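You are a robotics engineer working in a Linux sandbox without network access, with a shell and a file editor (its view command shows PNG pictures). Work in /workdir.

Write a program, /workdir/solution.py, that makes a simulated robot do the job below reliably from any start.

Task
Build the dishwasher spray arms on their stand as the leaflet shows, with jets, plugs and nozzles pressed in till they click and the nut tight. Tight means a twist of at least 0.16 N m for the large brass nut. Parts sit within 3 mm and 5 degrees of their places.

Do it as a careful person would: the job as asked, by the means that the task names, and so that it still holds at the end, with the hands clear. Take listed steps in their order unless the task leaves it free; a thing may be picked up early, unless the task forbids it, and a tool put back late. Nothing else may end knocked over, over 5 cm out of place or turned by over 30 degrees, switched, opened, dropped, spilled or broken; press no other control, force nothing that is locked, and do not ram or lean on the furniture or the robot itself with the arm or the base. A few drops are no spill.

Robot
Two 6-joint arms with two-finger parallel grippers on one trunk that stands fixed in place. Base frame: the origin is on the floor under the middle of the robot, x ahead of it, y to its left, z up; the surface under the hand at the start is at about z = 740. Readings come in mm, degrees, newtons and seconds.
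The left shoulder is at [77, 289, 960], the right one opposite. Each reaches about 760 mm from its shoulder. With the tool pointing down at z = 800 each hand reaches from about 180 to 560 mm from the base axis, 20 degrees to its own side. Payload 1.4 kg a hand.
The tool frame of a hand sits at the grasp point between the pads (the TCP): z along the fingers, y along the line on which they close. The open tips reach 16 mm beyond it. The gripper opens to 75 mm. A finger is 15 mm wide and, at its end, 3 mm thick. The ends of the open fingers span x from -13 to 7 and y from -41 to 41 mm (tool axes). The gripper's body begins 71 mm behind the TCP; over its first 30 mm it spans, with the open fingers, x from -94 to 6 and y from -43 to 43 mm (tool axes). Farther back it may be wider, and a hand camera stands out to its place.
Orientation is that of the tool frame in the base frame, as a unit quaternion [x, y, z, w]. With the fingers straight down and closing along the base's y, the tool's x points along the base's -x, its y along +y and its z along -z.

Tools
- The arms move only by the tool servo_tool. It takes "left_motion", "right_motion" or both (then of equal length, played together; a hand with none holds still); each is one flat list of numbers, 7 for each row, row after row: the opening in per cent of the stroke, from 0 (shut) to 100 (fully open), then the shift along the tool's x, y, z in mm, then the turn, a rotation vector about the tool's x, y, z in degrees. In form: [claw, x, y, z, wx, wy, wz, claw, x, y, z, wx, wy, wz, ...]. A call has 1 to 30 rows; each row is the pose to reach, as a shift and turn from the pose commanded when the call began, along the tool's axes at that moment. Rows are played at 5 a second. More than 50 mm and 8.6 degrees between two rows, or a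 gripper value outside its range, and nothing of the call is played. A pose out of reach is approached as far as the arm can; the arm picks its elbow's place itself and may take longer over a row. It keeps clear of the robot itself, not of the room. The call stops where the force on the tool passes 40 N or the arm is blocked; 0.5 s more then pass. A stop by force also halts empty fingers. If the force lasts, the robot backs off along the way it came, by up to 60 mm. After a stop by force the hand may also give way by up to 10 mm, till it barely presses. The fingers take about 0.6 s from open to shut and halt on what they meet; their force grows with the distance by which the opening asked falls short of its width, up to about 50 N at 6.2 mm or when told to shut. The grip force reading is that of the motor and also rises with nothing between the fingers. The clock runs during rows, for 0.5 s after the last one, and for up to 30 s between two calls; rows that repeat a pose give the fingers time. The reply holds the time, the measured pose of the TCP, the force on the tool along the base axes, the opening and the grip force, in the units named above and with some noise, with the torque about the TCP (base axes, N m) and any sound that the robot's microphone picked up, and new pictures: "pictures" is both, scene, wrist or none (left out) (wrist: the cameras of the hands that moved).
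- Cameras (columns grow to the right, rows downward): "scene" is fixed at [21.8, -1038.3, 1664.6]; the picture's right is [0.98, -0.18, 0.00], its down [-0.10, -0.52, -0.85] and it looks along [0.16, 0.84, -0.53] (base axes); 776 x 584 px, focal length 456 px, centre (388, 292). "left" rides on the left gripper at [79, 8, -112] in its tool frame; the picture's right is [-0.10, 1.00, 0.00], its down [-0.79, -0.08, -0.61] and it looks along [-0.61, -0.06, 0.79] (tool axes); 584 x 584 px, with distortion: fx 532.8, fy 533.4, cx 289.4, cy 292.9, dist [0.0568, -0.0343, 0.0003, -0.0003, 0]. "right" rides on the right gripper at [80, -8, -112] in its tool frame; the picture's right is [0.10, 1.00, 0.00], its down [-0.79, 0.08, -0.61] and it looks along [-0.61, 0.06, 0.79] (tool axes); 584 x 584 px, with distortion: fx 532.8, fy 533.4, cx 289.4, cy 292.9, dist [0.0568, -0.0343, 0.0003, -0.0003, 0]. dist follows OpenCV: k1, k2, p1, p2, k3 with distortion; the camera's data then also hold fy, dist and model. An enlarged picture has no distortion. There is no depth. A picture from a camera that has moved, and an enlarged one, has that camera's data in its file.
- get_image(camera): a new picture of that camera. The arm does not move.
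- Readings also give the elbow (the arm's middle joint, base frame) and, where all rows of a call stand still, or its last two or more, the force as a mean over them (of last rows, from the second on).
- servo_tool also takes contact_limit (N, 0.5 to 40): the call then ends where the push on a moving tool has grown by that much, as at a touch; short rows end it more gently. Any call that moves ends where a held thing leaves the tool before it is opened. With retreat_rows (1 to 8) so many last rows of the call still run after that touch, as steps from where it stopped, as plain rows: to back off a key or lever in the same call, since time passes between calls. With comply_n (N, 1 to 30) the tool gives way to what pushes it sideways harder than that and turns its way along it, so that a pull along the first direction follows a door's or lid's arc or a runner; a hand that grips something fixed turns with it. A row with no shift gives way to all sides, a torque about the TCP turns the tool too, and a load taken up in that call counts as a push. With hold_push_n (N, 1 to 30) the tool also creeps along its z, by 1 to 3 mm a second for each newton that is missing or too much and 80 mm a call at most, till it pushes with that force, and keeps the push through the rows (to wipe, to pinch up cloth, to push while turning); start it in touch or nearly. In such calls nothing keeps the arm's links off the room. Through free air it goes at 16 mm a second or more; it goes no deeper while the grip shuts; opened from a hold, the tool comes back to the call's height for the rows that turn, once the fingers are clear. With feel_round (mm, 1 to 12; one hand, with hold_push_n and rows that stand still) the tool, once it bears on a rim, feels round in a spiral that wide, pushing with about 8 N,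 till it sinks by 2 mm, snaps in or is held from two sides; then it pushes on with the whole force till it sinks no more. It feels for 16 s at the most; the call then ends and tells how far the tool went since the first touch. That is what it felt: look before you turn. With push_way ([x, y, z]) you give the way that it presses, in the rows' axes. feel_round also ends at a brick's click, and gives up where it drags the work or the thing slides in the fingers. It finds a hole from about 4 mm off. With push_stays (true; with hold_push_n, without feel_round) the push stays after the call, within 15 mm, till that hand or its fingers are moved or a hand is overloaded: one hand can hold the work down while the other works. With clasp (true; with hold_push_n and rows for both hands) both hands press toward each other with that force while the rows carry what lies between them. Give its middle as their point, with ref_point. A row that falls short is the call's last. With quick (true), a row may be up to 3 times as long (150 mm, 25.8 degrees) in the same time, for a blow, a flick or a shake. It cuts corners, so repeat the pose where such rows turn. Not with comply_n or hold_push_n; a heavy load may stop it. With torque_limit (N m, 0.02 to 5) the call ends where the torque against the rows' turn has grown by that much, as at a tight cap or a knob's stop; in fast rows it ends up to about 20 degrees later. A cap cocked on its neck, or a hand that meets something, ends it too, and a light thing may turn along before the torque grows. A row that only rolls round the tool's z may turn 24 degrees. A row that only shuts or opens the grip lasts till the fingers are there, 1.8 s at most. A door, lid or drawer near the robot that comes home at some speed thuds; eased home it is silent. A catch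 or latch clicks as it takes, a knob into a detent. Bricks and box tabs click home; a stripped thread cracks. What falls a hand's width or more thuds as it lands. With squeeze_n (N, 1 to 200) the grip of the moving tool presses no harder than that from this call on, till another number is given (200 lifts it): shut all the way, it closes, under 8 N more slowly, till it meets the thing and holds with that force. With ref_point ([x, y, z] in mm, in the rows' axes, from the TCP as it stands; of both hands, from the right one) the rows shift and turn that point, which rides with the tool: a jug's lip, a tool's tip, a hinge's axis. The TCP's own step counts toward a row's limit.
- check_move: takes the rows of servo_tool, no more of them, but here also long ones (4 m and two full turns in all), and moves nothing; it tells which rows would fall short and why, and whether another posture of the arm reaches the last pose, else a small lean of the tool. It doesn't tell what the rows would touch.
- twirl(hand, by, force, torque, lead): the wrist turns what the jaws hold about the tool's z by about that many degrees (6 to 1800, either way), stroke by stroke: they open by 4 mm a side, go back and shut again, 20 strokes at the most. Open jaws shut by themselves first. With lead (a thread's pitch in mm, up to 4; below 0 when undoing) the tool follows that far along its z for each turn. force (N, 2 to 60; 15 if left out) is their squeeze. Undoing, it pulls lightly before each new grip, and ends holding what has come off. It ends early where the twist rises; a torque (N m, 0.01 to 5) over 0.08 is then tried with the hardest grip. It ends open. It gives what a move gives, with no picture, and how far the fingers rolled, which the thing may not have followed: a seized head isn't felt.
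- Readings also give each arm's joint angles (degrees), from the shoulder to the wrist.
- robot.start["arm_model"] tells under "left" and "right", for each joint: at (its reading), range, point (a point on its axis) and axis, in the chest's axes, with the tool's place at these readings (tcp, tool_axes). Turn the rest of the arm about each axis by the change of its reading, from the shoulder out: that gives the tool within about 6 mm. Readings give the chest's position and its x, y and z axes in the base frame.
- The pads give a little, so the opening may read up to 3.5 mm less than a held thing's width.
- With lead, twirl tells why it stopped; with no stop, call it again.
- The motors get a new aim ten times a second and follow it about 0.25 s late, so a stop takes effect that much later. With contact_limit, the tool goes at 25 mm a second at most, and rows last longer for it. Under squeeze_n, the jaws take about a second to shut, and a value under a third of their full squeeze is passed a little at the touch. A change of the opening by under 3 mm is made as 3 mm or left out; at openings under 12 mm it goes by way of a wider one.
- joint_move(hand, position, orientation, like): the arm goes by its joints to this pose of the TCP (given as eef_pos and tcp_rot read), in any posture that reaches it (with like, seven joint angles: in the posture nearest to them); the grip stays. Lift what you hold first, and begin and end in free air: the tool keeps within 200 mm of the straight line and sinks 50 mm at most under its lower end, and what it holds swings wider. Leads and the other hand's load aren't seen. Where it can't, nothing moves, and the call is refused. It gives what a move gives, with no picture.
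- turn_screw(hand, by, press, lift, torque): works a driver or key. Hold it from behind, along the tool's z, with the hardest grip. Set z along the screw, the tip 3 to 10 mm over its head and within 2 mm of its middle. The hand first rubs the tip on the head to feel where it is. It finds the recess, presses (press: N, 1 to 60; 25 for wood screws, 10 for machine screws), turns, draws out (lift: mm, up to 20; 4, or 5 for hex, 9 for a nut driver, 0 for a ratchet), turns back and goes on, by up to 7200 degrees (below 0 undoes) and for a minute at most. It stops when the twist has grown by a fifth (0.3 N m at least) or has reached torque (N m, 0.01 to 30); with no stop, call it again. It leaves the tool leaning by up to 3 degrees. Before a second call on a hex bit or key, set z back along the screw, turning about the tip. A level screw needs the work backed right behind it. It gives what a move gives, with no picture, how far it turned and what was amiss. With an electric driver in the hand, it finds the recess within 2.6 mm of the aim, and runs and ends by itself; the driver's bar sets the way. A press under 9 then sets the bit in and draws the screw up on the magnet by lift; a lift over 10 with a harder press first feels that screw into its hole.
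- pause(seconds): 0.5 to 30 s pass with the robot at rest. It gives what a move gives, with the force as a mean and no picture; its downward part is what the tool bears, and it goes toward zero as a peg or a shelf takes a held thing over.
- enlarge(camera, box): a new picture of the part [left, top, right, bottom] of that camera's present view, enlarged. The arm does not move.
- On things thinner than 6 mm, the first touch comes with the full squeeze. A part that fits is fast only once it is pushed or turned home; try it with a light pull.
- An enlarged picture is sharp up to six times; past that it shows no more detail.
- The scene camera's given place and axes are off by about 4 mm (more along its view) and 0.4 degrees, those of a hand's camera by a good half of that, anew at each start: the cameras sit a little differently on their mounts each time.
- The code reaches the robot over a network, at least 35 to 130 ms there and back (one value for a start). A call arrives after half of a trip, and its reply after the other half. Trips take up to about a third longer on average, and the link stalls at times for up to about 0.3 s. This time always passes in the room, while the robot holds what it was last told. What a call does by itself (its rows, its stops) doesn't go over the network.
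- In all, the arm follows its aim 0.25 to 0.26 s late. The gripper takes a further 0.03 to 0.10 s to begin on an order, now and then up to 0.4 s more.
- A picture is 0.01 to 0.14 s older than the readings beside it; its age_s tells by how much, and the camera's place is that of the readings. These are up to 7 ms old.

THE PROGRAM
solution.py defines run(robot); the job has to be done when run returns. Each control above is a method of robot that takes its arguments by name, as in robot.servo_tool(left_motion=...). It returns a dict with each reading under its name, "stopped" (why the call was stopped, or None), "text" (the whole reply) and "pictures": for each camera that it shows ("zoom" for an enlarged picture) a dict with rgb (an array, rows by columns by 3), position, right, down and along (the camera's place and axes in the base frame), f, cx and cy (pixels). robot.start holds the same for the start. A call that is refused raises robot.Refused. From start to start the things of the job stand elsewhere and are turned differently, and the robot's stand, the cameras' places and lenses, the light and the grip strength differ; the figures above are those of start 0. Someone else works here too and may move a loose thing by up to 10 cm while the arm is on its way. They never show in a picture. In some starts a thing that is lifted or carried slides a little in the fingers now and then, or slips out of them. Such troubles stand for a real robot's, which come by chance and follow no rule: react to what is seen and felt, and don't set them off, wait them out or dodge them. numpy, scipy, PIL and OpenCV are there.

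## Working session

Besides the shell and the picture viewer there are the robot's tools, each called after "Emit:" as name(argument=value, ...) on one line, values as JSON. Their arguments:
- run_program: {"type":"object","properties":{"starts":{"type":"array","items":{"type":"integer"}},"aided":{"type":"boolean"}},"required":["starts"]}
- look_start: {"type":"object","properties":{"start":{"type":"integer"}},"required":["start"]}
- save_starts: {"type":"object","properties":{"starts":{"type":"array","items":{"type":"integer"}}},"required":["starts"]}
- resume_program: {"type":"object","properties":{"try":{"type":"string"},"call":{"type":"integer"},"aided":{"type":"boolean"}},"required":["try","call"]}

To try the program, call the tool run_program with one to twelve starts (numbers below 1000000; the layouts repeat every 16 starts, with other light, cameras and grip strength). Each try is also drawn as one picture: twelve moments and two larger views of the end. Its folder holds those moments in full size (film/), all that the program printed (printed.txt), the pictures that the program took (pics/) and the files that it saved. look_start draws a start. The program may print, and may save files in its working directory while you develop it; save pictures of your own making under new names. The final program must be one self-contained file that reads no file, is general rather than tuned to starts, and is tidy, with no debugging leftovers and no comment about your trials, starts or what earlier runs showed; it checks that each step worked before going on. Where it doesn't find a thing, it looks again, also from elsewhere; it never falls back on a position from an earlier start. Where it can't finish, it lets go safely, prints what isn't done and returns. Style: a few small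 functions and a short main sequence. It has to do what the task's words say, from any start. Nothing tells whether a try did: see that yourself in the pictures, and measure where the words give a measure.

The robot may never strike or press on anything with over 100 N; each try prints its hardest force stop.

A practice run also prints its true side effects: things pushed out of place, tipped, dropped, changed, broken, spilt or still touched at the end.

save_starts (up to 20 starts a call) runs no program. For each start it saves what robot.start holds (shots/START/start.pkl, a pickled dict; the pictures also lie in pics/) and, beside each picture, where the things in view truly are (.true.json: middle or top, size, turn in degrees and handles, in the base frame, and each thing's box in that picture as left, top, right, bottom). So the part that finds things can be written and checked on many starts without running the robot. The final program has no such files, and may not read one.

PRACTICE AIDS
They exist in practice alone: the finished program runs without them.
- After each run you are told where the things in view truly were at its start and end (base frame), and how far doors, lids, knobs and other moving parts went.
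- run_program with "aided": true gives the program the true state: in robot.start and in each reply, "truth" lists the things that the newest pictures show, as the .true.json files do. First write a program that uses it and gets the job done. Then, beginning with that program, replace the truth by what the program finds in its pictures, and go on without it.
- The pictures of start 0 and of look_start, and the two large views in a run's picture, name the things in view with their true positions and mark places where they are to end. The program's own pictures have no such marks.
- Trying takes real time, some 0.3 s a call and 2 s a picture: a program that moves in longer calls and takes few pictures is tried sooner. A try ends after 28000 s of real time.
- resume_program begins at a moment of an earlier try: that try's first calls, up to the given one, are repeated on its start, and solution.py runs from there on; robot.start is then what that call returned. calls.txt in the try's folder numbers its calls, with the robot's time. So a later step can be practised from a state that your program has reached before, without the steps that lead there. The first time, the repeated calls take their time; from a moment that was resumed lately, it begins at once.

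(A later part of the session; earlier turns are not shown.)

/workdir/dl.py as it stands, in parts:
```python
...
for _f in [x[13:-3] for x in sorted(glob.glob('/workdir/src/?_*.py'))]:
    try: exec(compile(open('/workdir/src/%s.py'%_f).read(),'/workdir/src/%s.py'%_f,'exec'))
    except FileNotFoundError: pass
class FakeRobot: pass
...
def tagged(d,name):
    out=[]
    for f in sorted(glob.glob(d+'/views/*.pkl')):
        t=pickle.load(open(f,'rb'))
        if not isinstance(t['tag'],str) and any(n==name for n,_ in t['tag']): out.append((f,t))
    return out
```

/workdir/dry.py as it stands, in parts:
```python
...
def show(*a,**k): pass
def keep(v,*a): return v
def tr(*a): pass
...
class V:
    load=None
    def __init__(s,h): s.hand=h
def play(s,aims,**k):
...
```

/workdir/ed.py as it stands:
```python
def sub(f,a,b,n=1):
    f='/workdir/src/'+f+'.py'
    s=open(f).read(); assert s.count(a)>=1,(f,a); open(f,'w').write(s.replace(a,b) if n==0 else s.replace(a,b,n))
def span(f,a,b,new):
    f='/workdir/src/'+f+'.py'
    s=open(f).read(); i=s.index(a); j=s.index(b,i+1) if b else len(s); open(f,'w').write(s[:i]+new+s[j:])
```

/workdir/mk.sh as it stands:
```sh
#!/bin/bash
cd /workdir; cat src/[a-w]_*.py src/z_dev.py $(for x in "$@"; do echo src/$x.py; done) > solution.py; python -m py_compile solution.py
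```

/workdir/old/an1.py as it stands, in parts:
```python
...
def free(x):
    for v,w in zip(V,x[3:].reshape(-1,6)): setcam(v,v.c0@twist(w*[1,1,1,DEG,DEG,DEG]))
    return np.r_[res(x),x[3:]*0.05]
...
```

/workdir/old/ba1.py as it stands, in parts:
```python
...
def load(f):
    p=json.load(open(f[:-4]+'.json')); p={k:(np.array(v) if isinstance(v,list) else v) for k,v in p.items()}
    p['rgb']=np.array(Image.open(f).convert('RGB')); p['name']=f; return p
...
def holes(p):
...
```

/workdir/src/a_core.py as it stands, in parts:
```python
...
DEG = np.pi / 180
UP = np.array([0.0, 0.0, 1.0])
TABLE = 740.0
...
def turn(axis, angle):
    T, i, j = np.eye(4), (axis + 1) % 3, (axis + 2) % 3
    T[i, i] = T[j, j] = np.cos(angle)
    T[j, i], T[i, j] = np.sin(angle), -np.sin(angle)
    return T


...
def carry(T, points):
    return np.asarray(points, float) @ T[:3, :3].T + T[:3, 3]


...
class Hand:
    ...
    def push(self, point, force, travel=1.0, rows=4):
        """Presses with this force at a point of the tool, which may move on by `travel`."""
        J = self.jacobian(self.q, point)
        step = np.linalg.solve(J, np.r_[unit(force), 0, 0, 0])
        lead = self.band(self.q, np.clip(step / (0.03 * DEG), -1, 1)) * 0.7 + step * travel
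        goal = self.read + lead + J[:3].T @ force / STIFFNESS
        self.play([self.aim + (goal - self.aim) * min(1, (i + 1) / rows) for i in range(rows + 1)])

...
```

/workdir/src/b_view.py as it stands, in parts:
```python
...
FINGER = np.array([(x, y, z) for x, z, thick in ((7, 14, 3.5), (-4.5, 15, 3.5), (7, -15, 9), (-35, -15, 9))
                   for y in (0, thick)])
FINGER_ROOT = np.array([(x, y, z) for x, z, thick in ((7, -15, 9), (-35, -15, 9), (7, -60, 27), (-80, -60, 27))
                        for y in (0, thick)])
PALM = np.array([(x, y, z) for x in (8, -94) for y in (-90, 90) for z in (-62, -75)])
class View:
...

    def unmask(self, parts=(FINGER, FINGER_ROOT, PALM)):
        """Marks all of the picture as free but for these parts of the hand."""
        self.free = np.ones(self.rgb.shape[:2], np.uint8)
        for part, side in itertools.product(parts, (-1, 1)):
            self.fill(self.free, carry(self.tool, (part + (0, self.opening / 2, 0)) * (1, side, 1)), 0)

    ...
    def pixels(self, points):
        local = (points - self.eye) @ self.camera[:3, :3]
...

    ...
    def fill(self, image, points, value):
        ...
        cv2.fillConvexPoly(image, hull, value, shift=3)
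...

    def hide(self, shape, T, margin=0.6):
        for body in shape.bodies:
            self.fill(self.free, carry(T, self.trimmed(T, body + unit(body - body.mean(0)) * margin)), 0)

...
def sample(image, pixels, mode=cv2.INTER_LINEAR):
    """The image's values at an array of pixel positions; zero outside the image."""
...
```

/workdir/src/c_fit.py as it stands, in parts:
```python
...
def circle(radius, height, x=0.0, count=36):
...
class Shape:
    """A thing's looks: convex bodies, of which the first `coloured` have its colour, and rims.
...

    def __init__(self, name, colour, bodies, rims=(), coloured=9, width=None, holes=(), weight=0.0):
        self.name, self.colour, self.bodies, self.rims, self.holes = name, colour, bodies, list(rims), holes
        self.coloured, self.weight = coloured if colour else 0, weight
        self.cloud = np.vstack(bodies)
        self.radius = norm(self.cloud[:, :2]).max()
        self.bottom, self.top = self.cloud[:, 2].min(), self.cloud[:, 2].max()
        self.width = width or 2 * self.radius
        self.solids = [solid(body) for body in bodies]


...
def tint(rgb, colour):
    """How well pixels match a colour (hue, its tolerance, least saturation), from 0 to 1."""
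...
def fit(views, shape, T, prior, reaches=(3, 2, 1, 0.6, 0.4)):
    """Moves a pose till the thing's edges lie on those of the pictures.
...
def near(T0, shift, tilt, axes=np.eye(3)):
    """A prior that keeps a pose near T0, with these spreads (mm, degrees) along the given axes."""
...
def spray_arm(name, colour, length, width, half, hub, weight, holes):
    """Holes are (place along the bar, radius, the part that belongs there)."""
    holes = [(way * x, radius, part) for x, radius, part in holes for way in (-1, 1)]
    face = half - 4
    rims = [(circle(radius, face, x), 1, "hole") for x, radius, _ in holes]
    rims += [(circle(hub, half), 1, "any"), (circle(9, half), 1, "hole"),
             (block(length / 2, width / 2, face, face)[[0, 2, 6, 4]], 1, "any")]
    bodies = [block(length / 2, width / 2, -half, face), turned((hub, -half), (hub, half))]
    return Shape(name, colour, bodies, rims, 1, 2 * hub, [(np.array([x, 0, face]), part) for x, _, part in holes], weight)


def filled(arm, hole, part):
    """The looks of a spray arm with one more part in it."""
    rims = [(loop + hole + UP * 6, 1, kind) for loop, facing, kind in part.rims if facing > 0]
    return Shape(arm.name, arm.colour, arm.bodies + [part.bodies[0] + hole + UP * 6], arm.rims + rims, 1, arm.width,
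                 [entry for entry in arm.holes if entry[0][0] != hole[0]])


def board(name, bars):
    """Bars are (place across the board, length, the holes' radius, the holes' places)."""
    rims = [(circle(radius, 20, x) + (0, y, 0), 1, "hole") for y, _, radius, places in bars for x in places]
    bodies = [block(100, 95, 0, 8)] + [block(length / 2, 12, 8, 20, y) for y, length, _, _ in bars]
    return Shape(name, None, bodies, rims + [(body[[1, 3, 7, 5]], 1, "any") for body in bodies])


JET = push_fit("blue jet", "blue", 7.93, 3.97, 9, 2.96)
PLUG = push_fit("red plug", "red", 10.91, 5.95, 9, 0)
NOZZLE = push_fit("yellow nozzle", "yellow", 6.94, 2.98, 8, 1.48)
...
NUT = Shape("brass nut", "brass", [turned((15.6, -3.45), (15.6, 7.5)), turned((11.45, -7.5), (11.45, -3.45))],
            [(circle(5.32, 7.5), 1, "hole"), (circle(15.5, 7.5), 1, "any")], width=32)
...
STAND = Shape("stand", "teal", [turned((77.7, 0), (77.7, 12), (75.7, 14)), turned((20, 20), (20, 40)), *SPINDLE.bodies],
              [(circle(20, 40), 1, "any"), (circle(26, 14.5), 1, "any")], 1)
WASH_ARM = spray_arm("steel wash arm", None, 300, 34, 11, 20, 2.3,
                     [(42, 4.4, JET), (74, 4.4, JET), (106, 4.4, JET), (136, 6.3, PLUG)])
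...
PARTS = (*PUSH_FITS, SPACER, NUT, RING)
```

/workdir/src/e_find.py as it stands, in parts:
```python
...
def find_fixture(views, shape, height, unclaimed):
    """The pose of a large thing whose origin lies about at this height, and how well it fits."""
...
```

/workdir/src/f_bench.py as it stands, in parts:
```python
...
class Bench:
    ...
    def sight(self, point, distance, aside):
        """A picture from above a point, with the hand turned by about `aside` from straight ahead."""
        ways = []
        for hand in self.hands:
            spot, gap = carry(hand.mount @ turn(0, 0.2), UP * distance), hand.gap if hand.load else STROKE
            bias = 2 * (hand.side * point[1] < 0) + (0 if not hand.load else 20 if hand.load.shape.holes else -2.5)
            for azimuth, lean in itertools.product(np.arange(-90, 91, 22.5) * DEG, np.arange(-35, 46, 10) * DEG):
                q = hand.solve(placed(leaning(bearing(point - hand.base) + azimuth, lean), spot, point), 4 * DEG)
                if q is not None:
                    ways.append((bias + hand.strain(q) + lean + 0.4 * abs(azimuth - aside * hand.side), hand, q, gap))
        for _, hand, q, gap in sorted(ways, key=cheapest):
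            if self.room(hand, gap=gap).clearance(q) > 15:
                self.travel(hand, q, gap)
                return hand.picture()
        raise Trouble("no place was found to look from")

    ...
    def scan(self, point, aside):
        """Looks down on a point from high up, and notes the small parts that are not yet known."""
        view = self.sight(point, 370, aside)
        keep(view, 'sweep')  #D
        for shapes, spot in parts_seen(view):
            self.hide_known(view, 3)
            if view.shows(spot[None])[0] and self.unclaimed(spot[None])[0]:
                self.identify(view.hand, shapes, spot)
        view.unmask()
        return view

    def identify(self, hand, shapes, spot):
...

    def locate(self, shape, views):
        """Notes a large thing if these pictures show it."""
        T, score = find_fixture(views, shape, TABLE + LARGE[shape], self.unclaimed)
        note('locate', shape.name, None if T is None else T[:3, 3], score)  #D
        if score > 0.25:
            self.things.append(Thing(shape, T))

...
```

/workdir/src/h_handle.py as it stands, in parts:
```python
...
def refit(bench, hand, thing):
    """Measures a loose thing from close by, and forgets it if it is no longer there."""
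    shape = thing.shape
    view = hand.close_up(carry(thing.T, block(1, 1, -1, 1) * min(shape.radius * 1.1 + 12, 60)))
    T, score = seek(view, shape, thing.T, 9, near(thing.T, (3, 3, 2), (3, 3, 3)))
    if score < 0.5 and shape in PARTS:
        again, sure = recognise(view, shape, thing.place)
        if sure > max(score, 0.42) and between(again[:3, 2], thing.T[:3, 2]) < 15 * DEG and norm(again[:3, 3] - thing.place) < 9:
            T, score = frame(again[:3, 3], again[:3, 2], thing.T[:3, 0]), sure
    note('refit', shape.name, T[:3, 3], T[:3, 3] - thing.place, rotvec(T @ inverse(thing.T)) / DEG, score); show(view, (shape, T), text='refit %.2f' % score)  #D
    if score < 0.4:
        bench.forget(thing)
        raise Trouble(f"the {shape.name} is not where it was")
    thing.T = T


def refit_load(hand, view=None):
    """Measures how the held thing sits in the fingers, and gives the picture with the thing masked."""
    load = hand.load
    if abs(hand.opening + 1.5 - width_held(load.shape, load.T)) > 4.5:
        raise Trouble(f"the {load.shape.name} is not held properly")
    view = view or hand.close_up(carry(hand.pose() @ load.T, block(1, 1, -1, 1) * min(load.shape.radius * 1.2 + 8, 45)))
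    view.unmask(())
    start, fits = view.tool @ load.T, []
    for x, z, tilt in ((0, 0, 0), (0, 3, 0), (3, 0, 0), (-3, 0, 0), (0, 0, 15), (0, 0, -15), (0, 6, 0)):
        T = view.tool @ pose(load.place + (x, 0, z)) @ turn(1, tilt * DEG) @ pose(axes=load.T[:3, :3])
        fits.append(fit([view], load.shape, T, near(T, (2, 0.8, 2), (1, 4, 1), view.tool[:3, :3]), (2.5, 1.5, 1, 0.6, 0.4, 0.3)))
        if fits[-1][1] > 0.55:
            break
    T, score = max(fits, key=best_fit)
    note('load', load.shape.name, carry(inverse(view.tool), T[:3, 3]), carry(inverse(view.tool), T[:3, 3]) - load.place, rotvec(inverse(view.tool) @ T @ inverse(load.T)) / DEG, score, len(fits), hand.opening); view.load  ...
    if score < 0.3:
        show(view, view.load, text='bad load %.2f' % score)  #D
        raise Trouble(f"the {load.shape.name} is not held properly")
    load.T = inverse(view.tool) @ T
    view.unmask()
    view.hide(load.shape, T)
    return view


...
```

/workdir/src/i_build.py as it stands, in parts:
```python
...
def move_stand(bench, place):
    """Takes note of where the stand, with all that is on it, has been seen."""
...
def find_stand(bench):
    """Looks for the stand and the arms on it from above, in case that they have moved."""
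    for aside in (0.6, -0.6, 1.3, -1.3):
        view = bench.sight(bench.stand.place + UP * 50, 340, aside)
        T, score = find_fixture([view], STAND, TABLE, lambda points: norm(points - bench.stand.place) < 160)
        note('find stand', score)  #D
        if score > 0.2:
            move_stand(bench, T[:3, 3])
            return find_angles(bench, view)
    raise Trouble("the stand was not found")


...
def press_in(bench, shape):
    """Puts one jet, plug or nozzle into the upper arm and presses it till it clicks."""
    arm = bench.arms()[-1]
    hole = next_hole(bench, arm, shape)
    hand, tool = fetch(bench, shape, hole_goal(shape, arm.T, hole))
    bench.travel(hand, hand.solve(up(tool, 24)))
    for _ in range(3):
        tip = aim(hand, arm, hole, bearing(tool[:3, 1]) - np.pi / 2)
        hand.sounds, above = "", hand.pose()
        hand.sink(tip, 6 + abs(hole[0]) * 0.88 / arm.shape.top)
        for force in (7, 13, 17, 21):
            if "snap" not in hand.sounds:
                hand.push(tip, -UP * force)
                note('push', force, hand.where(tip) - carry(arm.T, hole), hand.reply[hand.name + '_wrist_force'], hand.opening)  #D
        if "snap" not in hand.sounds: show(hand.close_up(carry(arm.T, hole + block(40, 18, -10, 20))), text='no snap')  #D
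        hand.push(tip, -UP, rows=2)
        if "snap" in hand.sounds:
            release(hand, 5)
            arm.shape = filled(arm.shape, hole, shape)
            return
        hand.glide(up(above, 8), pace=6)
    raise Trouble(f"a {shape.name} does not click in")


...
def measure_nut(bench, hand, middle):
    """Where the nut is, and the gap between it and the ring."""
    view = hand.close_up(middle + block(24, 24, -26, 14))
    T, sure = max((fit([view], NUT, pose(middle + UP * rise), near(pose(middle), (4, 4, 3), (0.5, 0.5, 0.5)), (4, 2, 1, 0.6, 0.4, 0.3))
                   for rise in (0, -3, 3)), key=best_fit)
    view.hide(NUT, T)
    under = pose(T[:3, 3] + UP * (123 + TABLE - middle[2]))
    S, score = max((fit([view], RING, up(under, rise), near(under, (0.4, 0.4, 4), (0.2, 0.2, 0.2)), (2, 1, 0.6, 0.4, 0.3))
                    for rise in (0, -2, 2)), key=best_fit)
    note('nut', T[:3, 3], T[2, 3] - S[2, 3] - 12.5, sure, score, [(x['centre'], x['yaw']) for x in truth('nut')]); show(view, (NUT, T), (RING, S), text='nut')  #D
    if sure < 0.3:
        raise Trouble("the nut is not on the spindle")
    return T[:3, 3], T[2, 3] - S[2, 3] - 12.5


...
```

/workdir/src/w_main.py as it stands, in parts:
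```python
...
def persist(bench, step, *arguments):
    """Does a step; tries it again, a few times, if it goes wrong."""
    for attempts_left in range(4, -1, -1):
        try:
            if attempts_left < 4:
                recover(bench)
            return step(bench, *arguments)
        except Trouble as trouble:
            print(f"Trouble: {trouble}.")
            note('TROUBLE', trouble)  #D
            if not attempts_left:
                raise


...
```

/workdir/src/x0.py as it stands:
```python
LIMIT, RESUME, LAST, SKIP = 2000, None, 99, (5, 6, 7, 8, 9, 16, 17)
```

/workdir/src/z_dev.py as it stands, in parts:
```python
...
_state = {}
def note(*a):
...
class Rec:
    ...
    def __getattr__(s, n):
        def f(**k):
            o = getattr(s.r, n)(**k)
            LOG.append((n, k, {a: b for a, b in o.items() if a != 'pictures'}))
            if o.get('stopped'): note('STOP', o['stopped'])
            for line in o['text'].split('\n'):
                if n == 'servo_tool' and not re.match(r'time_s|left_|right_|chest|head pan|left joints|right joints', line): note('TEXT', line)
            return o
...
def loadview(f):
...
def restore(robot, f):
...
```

```bash
cd /workdir && cat > e1.py <<'EOF'
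from ed import *
sub('h_handle','''    if score < 0.5 and shape in PARTS:
''','''    if score < 0.5 and shape.holes:     # one end may have come off its rest
        starts = [thing.T @ turn(1, pitch * DEG) for pitch in (-3, 0, 3)]
        T, score = max((fit([view], shape, S, near(S, (4, 4, 3), (5, 5, 5)), (6, 4, 3, 2, 1, 0.6, 0.4)) for S in starts), key=best_fit)
    elif score < 0.5:
''')
span('b_view','    def unmask','    def locate','''    def unmask(self, margin=2.5):
        """Marks all of the picture as free but for the hand and what it holds."""
        self.free = np.ones(self.rgb.shape[:2], np.uint8)
        for part, side in itertools.product((FINGER, FINGER_ROOT, PALM), (-1, 1)):
            self.fill(self.free, carry(self.tool, (part + (0, self.opening / 2, 0)) * (1, side, 1)), 0)
        if load := self.hand.load:
            self.hide(load.shape, self.tool @ load.T, margin)

''')
sub('b_view','def hide(self, shape, T, margin=0.6)','def hide(self, shape, T, margin)')
sub('i_build','view.hide(NUT, T)','view.hide(NUT, T, 0.6)')
sub('h_handle','    view.unmask(())\n','    view.free[:] = 1\n')
sub('h_handle','''    view.unmask()
    view.hide(load.shape, T)
''','''    view.unmask(0.6)
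''')
sub('f_bench','carry(hand.mount @ turn(0, 0.2), UP * distance)','carry(hand.mount @ turn(0, 0.27 if hand.load else 0.2), UP * distance)')
sub('i_build','''        T, score = find_fixture([view], STAND, TABLE, lambda''','''        for thing in bench.built:
            view.hide(thing.shape, thing.T, 3)
        T, score = find_fixture([view], STAND, TABLE, lambda''')
sub('i_build','''            move_stand(bench, T[:3, 3])
''','''            move_stand(bench, T[:3, 3])
            view.unmask()
''')
sub('c_fit','''        self.coloured, self.weight = coloured if colour else 0, weight
''','''        self.coloured, self.weight, self.inserts = coloured if colour else 0, weight, []
''')
span('c_fit','def filled','def board','''def filled(arm, hole, part):
    """The looks of a spray arm with one more part in it."""
    rims = [(loop + hole + UP * 6, 1, kind) for loop, facing, kind in part.rims if facing > 0]
    shape = Shape(arm.name, arm.colour, arm.bodies + [part.bodies[0] + hole + UP * 6], arm.rims + rims, 1, arm.width,
                  [entry for entry in arm.holes if entry[0][0] != hole[0]])
    shape.inserts = arm.inserts + [(hole, part)]
    return shape


def colours_shown(view, arm, T):
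    """For each part in a spray arm, how much of its top shows in its colour where this pose puts it."""
    tops = [(view.pixels(carry(T, hole + circle(part.radius - 3, 12))), part.colour) for hole, part in arm.inserts]
    return [tint(sample(view.smooth, pixels[None]), colour).mean() for pixels, colour in tops]


''')
sub('i_build','''        if score > 0.25:
            arm.T =''','''        if sum(colours_shown(view, arm.shape, T @ turn(2, np.pi))) > sum(colours_shown(view, arm.shape, T)) + 0.6:
            T = T @ turn(2, np.pi)
        note('colours', np.array(colours_shown(view, arm.shape, T)), np.array(colours_shown(view, arm.shape, T @ turn(2, np.pi))))  #D
        if score > 0.25:
            arm.T =''')
sub('i_build','''        for force in (7, 13, 17, 21):
            if "snap" not in hand.sounds:
                hand.push(tip, -UP * force)
                note(''','''        for force in (7, 13, 17, 21):
            if "snap" not in hand.sounds:
                with contextlib.suppress(Stopped):
                    hand.push(tip, -UP * force)
                note(''')
sub('w_main','''            note('TROUBLE', trouble)  #D
''','''            note('TROUBLE', trouble); count_trouble()  #D
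''')
open('/workdir/src/z_dev.py','a').write('''def count_trouble():
    _state['troubles'] = _state.get('troubles', 0) + 1
    if _state['troubles'] > TROUBLES: raise KeyboardInterrupt('too many troubles')
''')
sub('z_dev',"re.match(r'time_s|left_","re.match(r'stops so|time_s|left_")
EOF
python e1.py; grep -n "shape.holes\|\.holes" src/*.py | cut -c1-170
```

```text
src/c_fit.py:30:        self.name, self.colour, self.bodies, self.rims, self.holes = name, colour, bodies, list(rims), holes
src/c_fit.py:253:                  [entry for entry in arm.holes if entry[0][0] != hole[0]])
src/d_world.py:24:        if self.shape.holes:
src/e_find.py:68:    yaws = np.arange(0, 180 if shape.holes else 360, 1.5) * DEG
src/e_find.py:82:            prior = near(start, (8, 8, 1.5 if shape.holes else 0.1), (12, 1, 3) if shape is RINSE_ARM else (0.1, 0.1, 3), T[:3, :3])
src/f_bench.py:61:            bias = 2 * (hand.side * point[1] < 0) + (0 if not hand.load else 20 if hand.load.shape.holes else -2.5)
src/g_plan.py:40:    if shape.holes:
src/g_plan.py:62:        if self.shape.holes:
src/g_plan.py:152:        if thing.shape in PARTS or thing.shape.holes or thing.shape is STAND:
src/h_handle.py:10:    if score < 0.5 and shape.holes:     # one end may have come off its rest
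src/i_build.py:39:        collar = last.bodies[bool(last.holes)] + UP * SEATS[len(bench.built) - 1]
src/i_build.py:71:    leans = {lean: abs(lean - 35) / 25 for lean in range(25, 46 if shape.holes else 51, 5)}
src/i_build.py:90:    found = seated(hand.close_up(carry(T, block(60 if shape.holes else 26, 26, -26, 26))), shape, T)
src/i_build.py:190:    holes = [hole for hole, part in arm.shape.holes if part is shape]
```

```bash
cd /workdir && cat > e1.py <<'EOF'
from ed import *
import re
for f in ('d_world','e_find','f_bench','g_plan','h_handle','i_build'):
    p='/workdir/src/%s.py'%f; s=open(p).read()
    s=s.replace('hole, part in arm.shape.holes','hole, part in arm.shape.HOLES').replace('bool(last.holes)','last.is_arm').replace('shape.holes','shape.is_arm').replace('HOLES','holes')
    open(p,'w').write(s)
span('c_fit','    def __init__(self, name, colour, bodies','        self.cloud =','''    def __init__(self, name, colour, bodies, rims=(), coloured=9, width=None, holes=(), inserts=(), weight=0.0):
        self.name, self.colour, self.bodies, self.rims = name, colour, bodies, list(rims)
        self.holes, self.inserts, self.is_arm = holes, inserts, bool(holes or inserts)
        self.coloured, self.weight = coloured if colour else 0, weight
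''')
sub('c_fit','''    shape = Shape(arm.name''','''    return Shape(arm.name''')
sub('c_fit','''                  [entry for entry in arm.holes if entry[0][0] != hole[0]])
    shape.inserts = arm.inserts + [(hole, part)]
    return shape
''','''                 [entry for entry in arm.holes if entry[0][0] != hole[0]], [*arm.inserts, (hole, part)])
''')
sub('c_fit','for x, _, part in holes], weight)','for x, _, part in holes], weight=weight)')
EOF
python e1.py; echo "LIMIT, RESUME, LAST, SKIP, TROUBLES = 1500, None, 99, (5, 6, 7, 8, 9, 16, 17), 5" > src/x0.py; ./mk.sh x0 x2; sed -i 's/^def keep(v,\*a): return v/def keep(v,*a): return v\ndef count_trouble(): pass/; s/^    def __init__(s,h): s.hand=h/    def __init__(s,h): s.hand=h\n    def hide(s,*a): pass/' dry.py; timeout 500 python dry.py '036_start41'; cat > e4.py <<'EOF'
exec(open('dl.py').read())
# offline check of the view-side changes on a saved picture
d='runs/037_start50'
b,_=restore(FakeRobot(),d+'/cp_03.pkl')
f,t=tagged(d,'steel wash arm')[-1]; v=loadview(f); v.hand=b.hands[0]; v.unmask()
sh=filled(filled(filled(WASH_ARM,WASH_ARM.holes[4][0],JET),WASH_ARM.holes[6][0],PLUG),WASH_ARM.holes[7][0],PLUG)
for f,t in tagged(d,'steel wash arm'):
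    if len(t['tag'])==1 and t['call']>440:
        v=loadview(f); T=t['tag'][0][1]; print(t['call'],np.array(colours_shown(v,sh,T)),np.array(colours_shown(v,sh,T@turn(2,np.pi))))
EOF
python e4.py
```

```text
475 [0. 0. 1.] [1. 1. 0.]
488 [0. 0. 1.] [1. 1. 0.]
501 [0. 0. 1.] [1. 1. 0.]
514 [0. 0. 1.] [1. 1. 0.]
Traceback (most recent call last):
  File "/workdir/dry.py", line 69, in <module>
    try: step[0](b,*step[1:])
         ~~~~~~~^^^^^^^^^^^^^
  File "/workdir/src/i_build.py", line 246, in press_in
    hand, tool = fetch(bench, shape, hole_goal(shape, arm.T, hole))
                 ~~~~~^^^^^^^^^^^^^^^^^^^^^^^^^^^^^^^^^^^^^^^^^^^^^
  File "/workdir/src/h_handle.py", line 117, in fetch
    if best > 3.5 + 6 * (tool is not None) and (way := planner.detour(other))[0] < best:
                                                       ~~~~~~~~~~~~~~^^^^^^^
  File "/workdir/src/g_plan.py", line 98, in detour
    spots, known, ways = clear_spots(self.bench, others), {}, [(np.inf, None, None)]
                         ~~~~~~~~~~~^^^^^^^^^^^^^^^^^^^^
  File "/workdir/src/g_plan.py", line 152, in clear_spots
    if thing.shape in PARTS or thing.shape.is_arm or thing.shape is STAND:
                               ^^^^^^^^^^^^^^^^^^
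AttributeError: 'Shape' object has no attribute 'is_arm'
```

```bash
cd /workdir && echo 'Shape.is_arm=False; Shape.inserts=()' >> dl.py; timeout 500 python dry.py '036_start41'
```

```text
036_start41 {'pick': 22, 'calls': 420, 'swing': 9, 'stage': 4} 47s 
    R0.9 | R0.1 | ~L0.8 | L1.2 | ~L1.3 | L2.0 | R2.4 | ~~L0.3>L1.0 | L0.3 | ~~L0.5 | R0.1 | R0.1 | R0.7 | R0.5>R0.8 | ~~R0.4>R0.8 | R0.4>R0.8 | ~ | R1.0 | R0.3 |  | 
```

Emit:
run_program(starts=[48,49,50,51,52,53,54,55], aided=true)

```text
start 48: the program ran to its end; ended at 872 s after 668 calls; force stops 0; side effects: sa nozzle1 is still touched; picture: runs/038_start48/film.png
truly, at the start (base frame, mm): spray arm stand middle [532.0, -80.0, 812.0], turned 69.0 degrees; white bearing ring middle [462.0, -483.0, 745.0], turned -6.0 degrees; steel wash arm middle [388.0, -60.0, 765.0], turned -90.0 degrees; orange spacer middle [407.0, -417.0, 763.0], turned 139.0 degrees; green rinse arm middle [325.0, -60.0, 762.0], turned -90.0 degrees; white bearing ring middle [596.0, -492.0, 745.0], turned -46.0 degrees; blue wash jet middle [468.0, 311.0, 756.0], turned -156.0 degrees; blue wash jet middle [502.0, 267.0, 756.0], turned -151.0 degrees; blue wash jet middle [401.0, 307.0, 756.0], turned -170.0 degrees; blue wash jet middle [368.0, 296.0, 748.0], turned -42.0 degrees; blue wash jet middle [566.0, 290.0, 756.0], turned -176.0 degrees; red end plug middle [433.0, 153.0, 758.0], turned -26.0 degrees; red end plug middle [332.0, 195.0, 750.0], turned 69.0 degrees; yellow rinse nozzle middle [335.0, -339.0, 747.0], turned 101.0 degrees; yellow rinse nozzle middle [359.0, -438.0, 747.0], turned 58.0 degrees; yellow rinse nozzle middle [463.0, -312.0, 755.0], turned 164.0 degrees
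truly, at the end (base frame, mm): spray arm stand middle [532.0, -80.0, 812.0], turned 69.0 degrees; white bearing ring middle [532.0, -80.0, 785.0], turned 92.0 degrees; steel wash arm middle [533.0, -79.0, 801.0], turned -7.0 degrees; orange spacer middle [532.0, -79.0, 827.0], turned 130.0 degrees; green rinse arm middle [409.0, -155.0, 856.0], turned 59.0 degrees; blue wash jet middle [638.0, -92.0, 809.0], turned 86.0 degrees; blue wash jet middle [430.0, 323.0, 756.0], turned -72.0 degrees; blue wash jet middle [502.0, 267.0, 756.0], turned -151.0 degrees; blue wash jet middle [401.0, 307.0, 756.0], turned -170.0 degrees; blue wash jet middle [368.0, 296.0, 748.0], turned -42.0 degrees; blue wash jet middle [566.0, 290.0, 756.0], turned -176.0 degrees; red end plug middle [398.0, -62.0, 810.0], turned -110.0 degrees; yellow rinse nozzle middle [335.0, -339.0, 747.0], turned 101.0 degrees; yellow rinse nozzle middle [438.0, -94.0, 957.0], turned -23.0 degrees; yellow rinse nozzle middle [562.0, -270.0, 755.0], turned -163.0 degrees; large brass nut middle [471.0, -257.0, 755.0], turned 148.0 degrees
Trouble: the blue jet is not where it was.
Trouble: a yellow nozzle does not click in.
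Trouble: the green rinse arm is not where it was.
Trouble: a yellow nozzle does not click in.
Trouble: the green rinse arm was not seen on the stand.
Trouble: the green rinse arm was not seen on the stand.

start 49: the program ran to its end; ended at 934 s after 697 calls; force stops 0; side effects: sa nozzle3 is still touched; picture: runs/038_start49/film.png
truly, at the start (base frame, mm): spray arm stand middle [594.0, 60.0, 812.0], turned -97.0 degrees; white bearing ring middle [518.0, -261.0, 753.0], turned -9.0 degrees; steel wash arm middle [443.0, -1.0, 765.0], turned -97.0 degrees; orange spacer middle [459.0, -322.0, 763.0], turned 72.0 degrees; green rinse arm middle [381.0, 7.0, 762.0], turned -97.0 degrees; white bearing ring middle [378.0, -243.0, 745.0], turned 173.0 degrees; blue wash jet middle [558.0, 352.0, 756.0], turned -51.0 degrees; blue wash jet middle [612.0, 371.0, 756.0], turned -157.0 degrees; blue wash jet middle [648.0, 173.0, 748.0], turned 134.0 degrees; blue wash jet middle [409.0, 291.0, 748.0], turned 121.0 degrees; blue wash jet middle [452.0, 356.0, 756.0], turned -33.0 degrees; blue wash jet middle [416.0, 231.0, 748.0], turned -90.0 degrees; red end plug middle [663.0, 267.0, 750.0], turned -77.0 degrees; red end plug middle [518.0, 377.0, 758.0], turned 45.0 degrees; yellow rinse nozzle middle [412.0, -419.0, 747.0], turned 120.0 degrees; yellow rinse nozzle middle [647.0, -288.0, 747.0], turned 55.0 degrees
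truly, at the end (base frame, mm): spray arm stand middle [594.0, 60.0, 812.0], turned -97.0 degrees; steel wash arm middle [594.0, 61.0, 801.0], turned 180.0 degrees; orange spacer middle [595.0, 61.0, 827.0], turned 163.0 degrees; green rinse arm middle [594.0, 61.0, 851.0], turned 42.0 degrees; white bearing ring middle [594.0, 61.0, 785.0], turned 135.0 degrees; blue wash jet middle [558.0, 352.0, 756.0], turned -51.0 degrees; blue wash jet middle [613.0, 371.0, 756.0], turned -157.0 degrees; blue wash jet middle [648.0, 173.0, 748.0], turned 134.0 degrees; blue wash jet middle [409.0, 291.0, 748.0], turned 121.0 degrees; blue wash jet middle [700.0, 61.0, 810.0], turned 92.0 degrees; blue wash jet middle [416.0, 231.0, 748.0], turned -90.0 degrees; red end plug middle [730.0, 61.0, 810.0], turned -121.0 degrees; yellow rinse nozzle middle [412.0, -419.0, 747.0], turned 120.0 degrees; yellow rinse nozzle middle [647.0, -288.0, 747.0], turned 55.0 degrees; yellow rinse nozzle middle [502.0, -18.0, 856.0], turned 166.0 degrees; large brass nut middle [565.0, -448.0, 747.0], turned -77.0 degrees
Trouble: the red plug is not where it was.
Trouble: the green rinse arm is not where it was.
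Trouble: a yellow nozzle does not click in.
Trouble: a yellow nozzle does not click in.

start 50: the program ran to its end; ended at 1057 s after 696 calls; force stops 0; side effects: sa nozzle3 is still touched; picture: runs/038_start50/film.png
truly, at the start (base frame, mm): spray arm stand middle [590.0, -3.0, 812.0], turned -66.0 degrees; white bearing ring middle [524.0, -176.0, 753.0], turned -70.0 degrees; steel wash arm middle [443.0, 25.0, 765.0], turned -92.0 degrees; green rinse arm middle [354.0, 37.0, 756.0], turned 87.0 degrees; white bearing ring middle [366.0, -206.0, 745.0], turned -31.0 degrees; blue wash jet middle [520.0, 380.0, 756.0], turned 21.0 degrees; blue wash jet middle [545.0, 425.0, 756.0], turned -7.0 degrees; blue wash jet middle [457.0, 245.0, 756.0], turned -38.0 degrees; blue wash jet middle [379.0, 316.0, 748.0], turned -125.0 degrees; blue wash jet middle [621.0, 329.0, 748.0], turned -16.0 degrees; blue wash jet middle [445.0, 389.0, 756.0], turned -23.0 degrees; red end plug middle [614.0, 265.0, 750.0], turned -73.0 degrees; red end plug middle [405.0, 382.0, 758.0], turned -2.0 degrees; yellow rinse nozzle middle [612.0, -401.0, 747.0], turned -47.0 degrees; yellow rinse nozzle middle [553.0, -364.0, 750.0], turned -101.0 degrees; yellow rinse nozzle middle [404.0, -318.0, 747.0], turned 25.0 degrees
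truly, at the end (base frame, mm): spray arm stand middle [590.0, -3.0, 812.0], turned -66.0 degrees; white bearing ring middle [525.0, -176.0, 753.0], turned -70.0 degrees; steel wash arm middle [590.0, -3.0, 801.0], turned 100.0 degrees; orange spacer middle [590.0, -2.0, 827.0], turned -128.0 degrees; green rinse arm middle [590.0, -3.0, 850.0], turned 28.0 degrees; white bearing ring middle [589.0, -2.0, 785.0], turned -19.0 degrees; blue wash jet middle [522.0, 380.0, 756.0], turned -1.0 degrees; blue wash jet middle [609.0, -107.0, 810.0], turned -9.0 degrees; blue wash jet middle [457.0, 245.0, 756.0], turned -47.0 degrees; blue wash jet middle [621.0, 329.0, 748.0], turned -16.0 degrees; blue wash jet middle [446.0, 391.0, 756.0], turned 4.0 degrees; red end plug middle [567.0, 131.0, 809.0], turned 56.0 degrees; red end plug middle [614.0, -136.0, 809.0], turned 93.0 degrees; yellow rinse nozzle middle [553.0, -364.0, 750.0], turned -101.0 degrees; yellow rinse nozzle middle [486.0, -62.0, 864.0], turned -68.0 degrees; large brass nut middle [371.0, -269.0, 747.0], turned -83.0 degrees
Trouble: the steel wash arm does not turn as it should.
Trouble: a yellow nozzle does not click in.
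Trouble: the stand was not found.
Trouble: a yellow nozzle does not click in.

start 51: the program ran to its end; ended at 925 s after 731 calls; force stops 0; side effects: sa plug1 is still touched; picture: runs/038_start51/film.png
truly, at the start (base frame, mm): spray arm stand middle [590.0, 118.0, 812.0], turned -79.0 degrees; white bearing ring middle [518.0, -59.0, 753.0], turned 151.0 degrees; steel wash arm middle [448.0, 128.0, 765.0], turned -93.0 degrees; orange spacer middle [451.0, -286.0, 753.0], turned 12.0 degrees; green rinse arm middle [385.0, 131.0, 762.0], turned -93.0 degrees; white bearing ring middle [372.0, -110.0, 745.0], turned -27.0 degrees; blue wash jet middle [501.0, 514.0, 756.0], turned 135.0 degrees; blue wash jet middle [416.0, 486.0, 748.0], turned 75.0 degrees; blue wash jet middle [567.0, 562.0, 748.0], turned -7.0 degrees; blue wash jet middle [513.0, 342.0, 756.0], turned 111.0 degrees; blue wash jet middle [494.0, 381.0, 756.0], turned 135.0 degrees; blue wash jet middle [392.0, 411.0, 748.0], turned -72.0 degrees; red end plug middle [460.0, 455.0, 761.0], turned -90.0 degrees; red end plug middle [565.0, 344.0, 759.0], turned 170.0 degrees; yellow rinse nozzle middle [372.0, -201.0, 747.0], turned -109.0 degrees; yellow rinse nozzle middle [631.0, -160.0, 747.0], turned 44.0 degrees
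truly, at the end (base frame, mm): spray arm stand middle [590.0, 118.0, 812.0], turned -79.0 degrees; white bearing ring middle [518.0, -59.0, 753.0], turned 151.0 degrees; steel wash arm middle [590.0, 118.0, 801.0], turned -173.0 degrees; orange spacer middle [451.0, -286.0, 753.0], turned 12.0 degrees; green rinse arm middle [385.0, 131.0, 762.0], turned -93.0 degrees; white bearing ring middle [590.0, 118.0, 785.0], turned -66.0 degrees; blue wash jet middle [511.0, 341.0, 756.0], turned 112.0 degrees; blue wash jet middle [495.0, 377.0, 756.0], turned -45.0 degrees; blue wash jet middle [392.0, 411.0, 748.0], turned -72.0 degrees; red end plug middle [725.0, 136.0, 812.0], turned 101.0 degrees; red end plug middle [455.0, 101.0, 825.0], turned -175.0 degrees; yellow rinse nozzle middle [372.0, -201.0, 747.0], turned -109.0 degrees; yellow rinse nozzle middle [631.0, -160.0, 747.0], turned 44.0 degrees; yellow rinse nozzle middle [384.0, -168.0, 747.0], turned -132.0 degrees; yellow rinse nozzle middle [523.0, -125.0, 755.0], turned -110.0 degrees; large brass nut middle [506.0, -191.0, 755.0], turned -146.0 degrees
Trouble: a blue jet does not click in.
Trouble: a blue jet does not click in.
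Trouble: a blue jet does not click in.
Trouble: a blue jet does not click in.
Trouble: a blue jet does not click in.
Trouble: a red plug does not click in.

start 52: the program ran to its end; ended at 1023 s after 539 calls; force stops 0; side effects: sa plug0 is still touched; picture: runs/038_start52/film.png
truly, at the start (base frame, mm): spray arm stand middle [526.0, -27.0, 812.0], turned 171.0 degrees; white bearing ring middle [397.0, -292.0, 753.0], turned 12.0 degrees; steel wash arm middle [386.0, -49.0, 765.0], turned -94.0 degrees; orange spacer middle [320.0, -266.0, 755.0], turned -1.0 degrees; green rinse arm middle [322.0, -67.0, 762.0], turned -98.0 degrees; white bearing ring middle [511.0, -441.0, 752.0], turned -8.0 degrees; blue wash jet middle [492.0, 207.0, 756.0], turned 162.0 degrees; blue wash jet middle [382.0, 301.0, 756.0], turned -147.0 degrees; blue wash jet middle [555.0, 323.0, 756.0], turned -145.0 degrees; blue wash jet middle [423.0, 306.0, 756.0], turned -141.0 degrees; blue wash jet middle [633.0, 282.0, 748.0], turned 45.0 degrees; blue wash jet middle [540.0, 147.0, 756.0], turned -115.0 degrees; red end plug middle [356.0, 144.0, 750.0], turned 84.0 degrees; red end plug middle [393.0, 172.0, 758.0], turned 176.0 degrees; yellow rinse nozzle middle [475.0, -397.0, 755.0], turned 121.0 degrees; yellow rinse nozzle middle [438.0, -352.0, 755.0], turned 73.0 degrees
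truly, at the end (base frame, mm): spray arm stand middle [526.0, -27.0, 812.0], turned 171.0 degrees; white bearing ring middle [397.0, -292.0, 753.0], turned 12.0 degrees; steel wash arm middle [526.0, -26.0, 801.0], turned 165.0 degrees; orange spacer middle [320.0, -266.0, 755.0], turned -1.0 degrees; green rinse arm middle [321.0, -65.0, 762.0], turned -97.0 degrees; white bearing ring middle [525.0, -27.0, 785.0], turned 128.0 degrees; blue wash jet middle [553.0, 322.0, 756.0], turned -134.0 degrees; blue wash jet middle [633.0, 282.0, 748.0], turned 45.0 degrees; blue wash jet middle [539.0, 145.0, 756.0], turned -125.0 degrees; red end plug middle [442.0, 24.0, 906.0], turned 166.0 degrees; red end plug middle [657.0, -61.0, 809.0], turned 65.0 degrees; yellow rinse nozzle middle [474.0, -397.0, 755.0], turned 121.0 degrees; yellow rinse nozzle middle [438.0, -353.0, 755.0], turned 73.0 degrees; yellow rinse nozzle middle [351.0, -381.0, 747.0], turned -48.0 degrees; yellow rinse nozzle middle [416.0, -487.0, 747.0], turned -160.0 degrees; large brass nut middle [340.0, -444.0, 747.0], turned -113.0 degrees
Trouble: no place was found for the red plug.
Trouble: no red plug was found.
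Trouble: no red plug was found.
Trouble: no red plug was found.

start 53: the program ran to its end; ended at 219 s after 109 calls; force stops 0; side effects: none; picture: runs/038_start53/film.png
truly, at the start (base frame, mm): spray arm stand middle [490.0, 1.0, 812.0], turned -71.0 degrees; white bearing ring middle [340.0, -219.0, 753.0], turned 126.0 degrees; steel wash arm middle [338.0, -12.0, 765.0], turned -88.0 degrees; orange spacer middle [502.0, -427.0, 755.0], turned -15.0 degrees; green rinse arm middle [275.0, -14.0, 762.0], turned -88.0 degrees; white bearing ring middle [524.0, -331.0, 753.0], turned 110.0 degrees; blue wash jet middle [295.0, 339.0, 748.0], turned 81.0 degrees; blue wash jet middle [497.0, 365.0, 756.0], turned -54.0 degrees; blue wash jet middle [453.0, 241.0, 756.0], turned 169.0 degrees; blue wash jet middle [347.0, 232.0, 756.0], turned -92.0 degrees; blue wash jet middle [345.0, 416.0, 748.0], turned 85.0 degrees; blue wash jet middle [379.0, 371.0, 756.0], turned 38.0 degrees; red end plug middle [513.0, 285.0, 758.0], turned -147.0 degrees; red end plug middle [426.0, 428.0, 750.0], turned 131.0 degrees; yellow rinse nozzle middle [362.0, -293.0, 755.0], turned 51.0 degrees; yellow rinse nozzle middle [281.0, -283.0, 747.0], turned 86.0 degrees
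truly, at the end (base frame, mm): spray arm stand middle [490.0, 1.0, 812.0], turned -71.0 degrees; white bearing ring middle [489.0, 1.0, 785.0], turned 77.0 degrees; steel wash arm middle [338.0, -12.0, 765.0], turned -88.0 degrees; orange spacer middle [502.0, -427.0, 755.0], turned -15.0 degrees; green rinse arm middle [275.0, -14.0, 762.0], turned -88.0 degrees; white bearing ring middle [524.0, -330.0, 753.0], turned 110.0 degrees; blue wash jet middle [295.0, 339.0, 748.0], turned 81.0 degrees; blue wash jet middle [497.0, 365.0, 756.0], turned -54.0 degrees; blue wash jet middle [453.0, 241.0, 756.0], turned 169.0 degrees; blue wash jet middle [347.0, 232.0, 756.0], turned -92.0 degrees; blue wash jet middle [379.0, 371.0, 756.0], turned 38.0 degrees; red end plug middle [513.0, 285.0, 758.0], turned -147.0 degrees; red end plug middle [426.0, 428.0, 750.0], turned 131.0 degrees; yellow rinse nozzle middle [362.0, -293.0, 755.0], turned 50.0 degrees; yellow rinse nozzle middle [281.0, -283.0, 747.0], turned 86.0 degrees; yellow rinse nozzle middle [398.0, -330.0, 755.0], turned -63.0 degrees
Trouble: no way was found to take the steel wash arm.
Trouble: no way was found to take the steel wash arm.
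Trouble: no way was found to take the steel wash arm.
Trouble: no way was found to take the steel wash arm.
Trouble: no way was found to take the steel wash arm.

start 54: the program ran to its end; ended at 937 s after 726 calls; force stops 0; side effects: sa nozzle2 is still touched; picture: runs/038_start54/film.png
truly, at the start (base frame, mm): spray arm stand middle [456.0, 159.0, 812.0], turned -91.0 degrees; white bearing ring middle [277.0, -279.0, 745.0], turned 45.0 degrees; steel wash arm middle [338.0, 140.0, 765.0], turned -90.0 degrees; orange spacer middle [268.0, -64.0, 755.0], turned 169.0 degrees; green rinse arm middle [275.0, 140.0, 762.0], turned -90.0 degrees; white bearing ring middle [364.0, -132.0, 753.0], turned -76.0 degrees; blue wash jet middle [358.0, 347.0, 756.0], turned -1.0 degrees; blue wash jet middle [376.0, 454.0, 756.0], turned 9.0 degrees; blue wash jet middle [409.0, 342.0, 756.0], turned -10.0 degrees; blue wash jet middle [324.0, 512.0, 756.0], turned 1.0 degrees; blue wash jet middle [521.0, 417.0, 750.0], turned 14.0 degrees; red end plug middle [491.0, 518.0, 758.0], turned -20.0 degrees; red end plug middle [510.0, 375.0, 758.0], turned -52.0 degrees; yellow rinse nozzle middle [537.0, -231.0, 747.0], turned 117.0 degrees; yellow rinse nozzle middle [414.0, -284.0, 747.0], turned -176.0 degrees; wash jet board middle [413.0, 430.0, 750.0], turned -87.0 degrees
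truly, at the end (base frame, mm): spray arm stand middle [456.0, 159.0, 812.0], turned -91.0 degrees; white bearing ring middle [277.0, -279.0, 745.0], turned 45.0 degrees; steel wash arm middle [456.0, 160.0, 801.0], turned -44.0 degrees; orange spacer middle [456.0, 160.0, 827.0], turned -136.0 degrees; green rinse arm middle [456.0, 159.0, 852.0], turned -84.0 degrees; white bearing ring middle [457.0, 159.0, 785.0], turned -67.0 degrees; blue wash jet middle [403.0, 212.0, 809.0], turned -139.0 degrees; red end plug middle [358.0, 255.0, 809.0], turned 97.0 degrees; red end plug middle [554.0, 66.0, 810.0], turned 133.0 degrees; yellow rinse nozzle middle [537.0, -231.0, 747.0], turned 117.0 degrees; yellow rinse nozzle middle [537.0, -179.0, 747.0], turned -165.0 degrees; yellow rinse nozzle middle [466.0, 39.0, 852.0], turned 141.0 degrees; yellow rinse nozzle middle [414.0, -284.0, 747.0], turned -176.0 degrees; large brass nut middle [421.0, -68.0, 755.0], turned -75.0 degrees; arm rest board middle [308.0, 140.0, 747.0], turned -90.0 degrees; rinse nozzle board middle [420.0, -150.0, 750.0], turned -90.0 degrees
Trouble: a yellow nozzle does not click in.
Trouble: a yellow nozzle does not click in.
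Trouble: the green rinse arm is not where it was.
Trouble: a yellow nozzle does not click in.

start 55: the program ran to its end; ended at 726 s after 436 calls; force stops 0; side effects: sa nozzle3 is still touched; picture: runs/038_start55/film.png
truly, at the start (base frame, mm): spray arm stand middle [484.0, -54.0, 812.0], turned -163.0 degrees; white bearing ring middle [495.0, -423.0, 745.0], turned 110.0 degrees; steel wash arm middle [338.0, -10.0, 765.0], turned -90.0 degrees; orange spacer middle [268.0, -318.0, 755.0], turned -150.0 degrees; green rinse arm middle [275.0, -10.0, 762.0], turned -90.0 degrees; white bearing ring middle [367.0, -217.0, 753.0], turned 29.0 degrees; blue wash jet middle [297.0, 287.0, 750.0], turned 179.0 degrees; blue wash jet middle [384.0, 201.0, 756.0], turned 168.0 degrees; blue wash jet middle [439.0, 194.0, 756.0], turned -175.0 degrees; blue wash jet middle [440.0, 336.0, 756.0], turned -13.0 degrees; blue wash jet middle [378.0, 331.0, 756.0], turned 162.0 degrees; red end plug middle [334.0, 211.0, 758.0], turned -162.0 degrees; red end plug middle [548.0, 239.0, 750.0], turned -26.0 degrees; yellow rinse nozzle middle [288.0, -242.0, 747.0], turned -120.0 degrees; yellow rinse nozzle middle [392.0, -451.0, 747.0], turned 144.0 degrees; yellow rinse nozzle middle [522.0, -343.0, 747.0], turned 32.0 degrees
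truly, at the end (base frame, mm): spray arm stand middle [484.0, -54.0, 812.0], turned -163.0 degrees; white bearing ring middle [484.0, -54.0, 785.0], turned 177.0 degrees; steel wash arm middle [485.0, -54.0, 801.0], turned 163.0 degrees; orange spacer middle [484.0, -54.0, 827.0], turned 169.0 degrees; green rinse arm middle [484.0, -54.0, 850.0], turned -152.0 degrees; white bearing ring middle [367.0, -217.0, 753.0], turned 29.0 degrees; blue wash jet middle [297.0, 287.0, 750.0], turned 179.0 degrees; blue wash jet middle [584.0, 408.0, 748.0], turned -163.0 degrees; blue wash jet middle [440.0, 336.0, 756.0], turned -13.0 degrees; red end plug middle [615.0, -93.0, 810.0], turned 67.0 degrees; red end plug middle [355.0, -15.0, 809.0], turned 61.0 degrees; yellow rinse nozzle middle [288.0, -242.0, 747.0], turned -120.0 degrees; yellow rinse nozzle middle [392.0, -451.0, 747.0], turned 144.0 degrees; yellow rinse nozzle middle [522.0, -343.0, 747.0], turned 32.0 degrees; yellow rinse nozzle middle [368.0, -89.0, 867.0], turned 117.0 degrees; large brass nut middle [324.0, -373.0, 755.0], turned -158.0 degrees
Trouble: the right arm cannot reach that far.
Trouble: the right arm cannot reach that far.
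Trouble: the right arm cannot reach that far.
Trouble: the right arm cannot reach that far.
Trouble: the right arm cannot reach that far.
Trouble: a yellow nozzle does not click in.
```

```bash
cd /workdir && cat > st.sh <<'EOF'
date; for d in runs/$1*; do echo -n "${d#runs/}: "; grep -h "=====\|TROUBLE\|GIVEN\|FAILED\|DONE\|STOP\|out of reach\|thud" $d/notes.txt | sed -E 's/^\[([0-9]+) [0-9]+s\] ===== ([0-9]+).*/#\2@\1/; s/^\[([0-9]+) [0-9]+s\]/@\1/; s/TROUBLE the /!/; s/STOP stopped in row [0-9]+ \((.).*: (the )?/STOP \1 /; s/TEXT (.).*out of reach.*/REACH \1/' | cut -c1-52 | tr '\n' ' '; tail -1 $d/notes.txt | cut -c1-14; done
EOF
bash st.sh 038
```

```text
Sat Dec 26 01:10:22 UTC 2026
038_start48: #0@0 #1@30 #2@77 #3@97 #4@115 @124 !blue jet is not where it was #10@248 #11@282 #12@324 #13@343 #14@362 @487 TROUBLE a yellow nozzle does not click in @543 !green rinse arm is not where it was @663 TROUBLE a yellow nozzle does not click in @666 !green rinse arm was not seen on the stand @668 !green rinse arm was not seen on the stand @668 FAILED     find_stand(bench)     note('TROUBLE', trouble); count_trouble()  #D     if _state['troubles'] > TROUBLES: raise Keyboard 
038_start49: #0@0 #1@30 #2@76 #3@99 #4@116 #10@150 #11@174 @185 !red plug is not where it was #12@245 #13@265 #14@285 @329 !green rinse arm is not where it was @414 STOP r arm was blocked; the commanded pose is n @438 STOP r arm was blocked; the commanded pose is n @441 TROUBLE a yellow nozzle does not click in @485 STOP r arm was blocked; the commanded pose is n @528 STOP r arm was blocked; the commanded pose is n @570 STOP r arm was blocked; the commanded pose is n @571 STOP r arm was blocked; the commanded pose is n @574 TROUBLE a yellow nozzle does not click in @618 STOP r arm was blocked; the commanded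 pose is n @661 STOP r arm was blocked; the commanded pose is n @696 FAILED )]) 
038_start50: #0@0 #1@30 #2@78 #3@100 #4@126 #10@177 #11@269 @303 !steel wash arm does not turn as it should #12@354 #13@376 #14@400 #15@458 @549 TROUBLE a yellow nozzle does not click in @558 !stand was not found @663 TROUBLE a yellow nozzle does not click in @696 FAILED  line 1775, in press_in 
038_start51: #0@0 #1@30 #2@78 #3@102 #4@123 @249 TROUBLE a blue jet does not click in @334 TROUBLE a blue jet does not click in @439 TROUBLE a blue jet does not click in @516 TROUBLE a blue jet does not click in @610 TROUBLE a blue jet does not click in @610 GIVEN UP jet 1 #10@616 #11@643 @731 TROUBLE a red plug does not click in @731 FAILED Traceback (most recent call last):     note('TROUBLE', trouble); count_trouble()  #D     if _state['troubles'] > TROUBLES: raise Keyboard 
038_start52: #0@0 #1@30 #2@76 #3@97 #4@115 #10@152 #11@187 @206 TROUBLE no place was found for the red plug @305 TROUBLE no red plug was found @400 TROUBLE no red plug was found @500 TROUBLE no red plug was found @538 FAILED llow 
038_start53: #0@0 #1@30 #2@80 #3@100 @100 TROUBLE no way was found to take the steel wash @103 TROUBLE no way was found to take the steel wash @105 TROUBLE no way was found to take the steel wash @107 TROUBLE no way was found to take the steel wash @109 TROUBLE no way was found to take the steel wash @109 FAILED Traceback (most recent call last): 
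038_start54: #0@0 #1@30 #2@85 #3@108 #4@126 #10@162 #11@196 #12@236 #13@255 #14@275 @413 TROUBLE a yellow nozzle does not click in @536 TROUBLE a yellow nozzle does not click in @551 !green rinse arm is not where it was @589 STOP r arm was blocked; the commanded pose is n @590 STOP r arm was blocked; the commanded pose is n @632 STOP r arm was blocked; the commanded pose is n @633 STOP r arm was blocked; the commanded pose is n @675 STOP r arm was blocked; the commanded pose is n @676 STOP r arm was blocked; the commanded pose is n @679 TROUBLE a yellow nozzle does not click in @722 STOP r arm was blocked; the commanded pose is n @723 STOP r arm was blocked; the commanded pose is n @725 FAILED llow 
038_start55: #0@0 #1@30 #2@72 #3@94 #4@113 @125 !right arm cannot reach that far @130 !right arm cannot reach that far @136 !right arm cannot reach that far @141 !right arm cannot reach that far @146 !right arm cannot reach that far @146 GIVEN UP jet 1 #10@154 #11@209 #12@255 #13@281 #14@301 @436 TROUBLE a yellow nozzle does not click in @436 FAILED Traceback (most recent call last):     note('TROUBLE', trouble); count_trouble()  #D     if _state['troubles'] > TROUBLES: raise Keyboard 
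```

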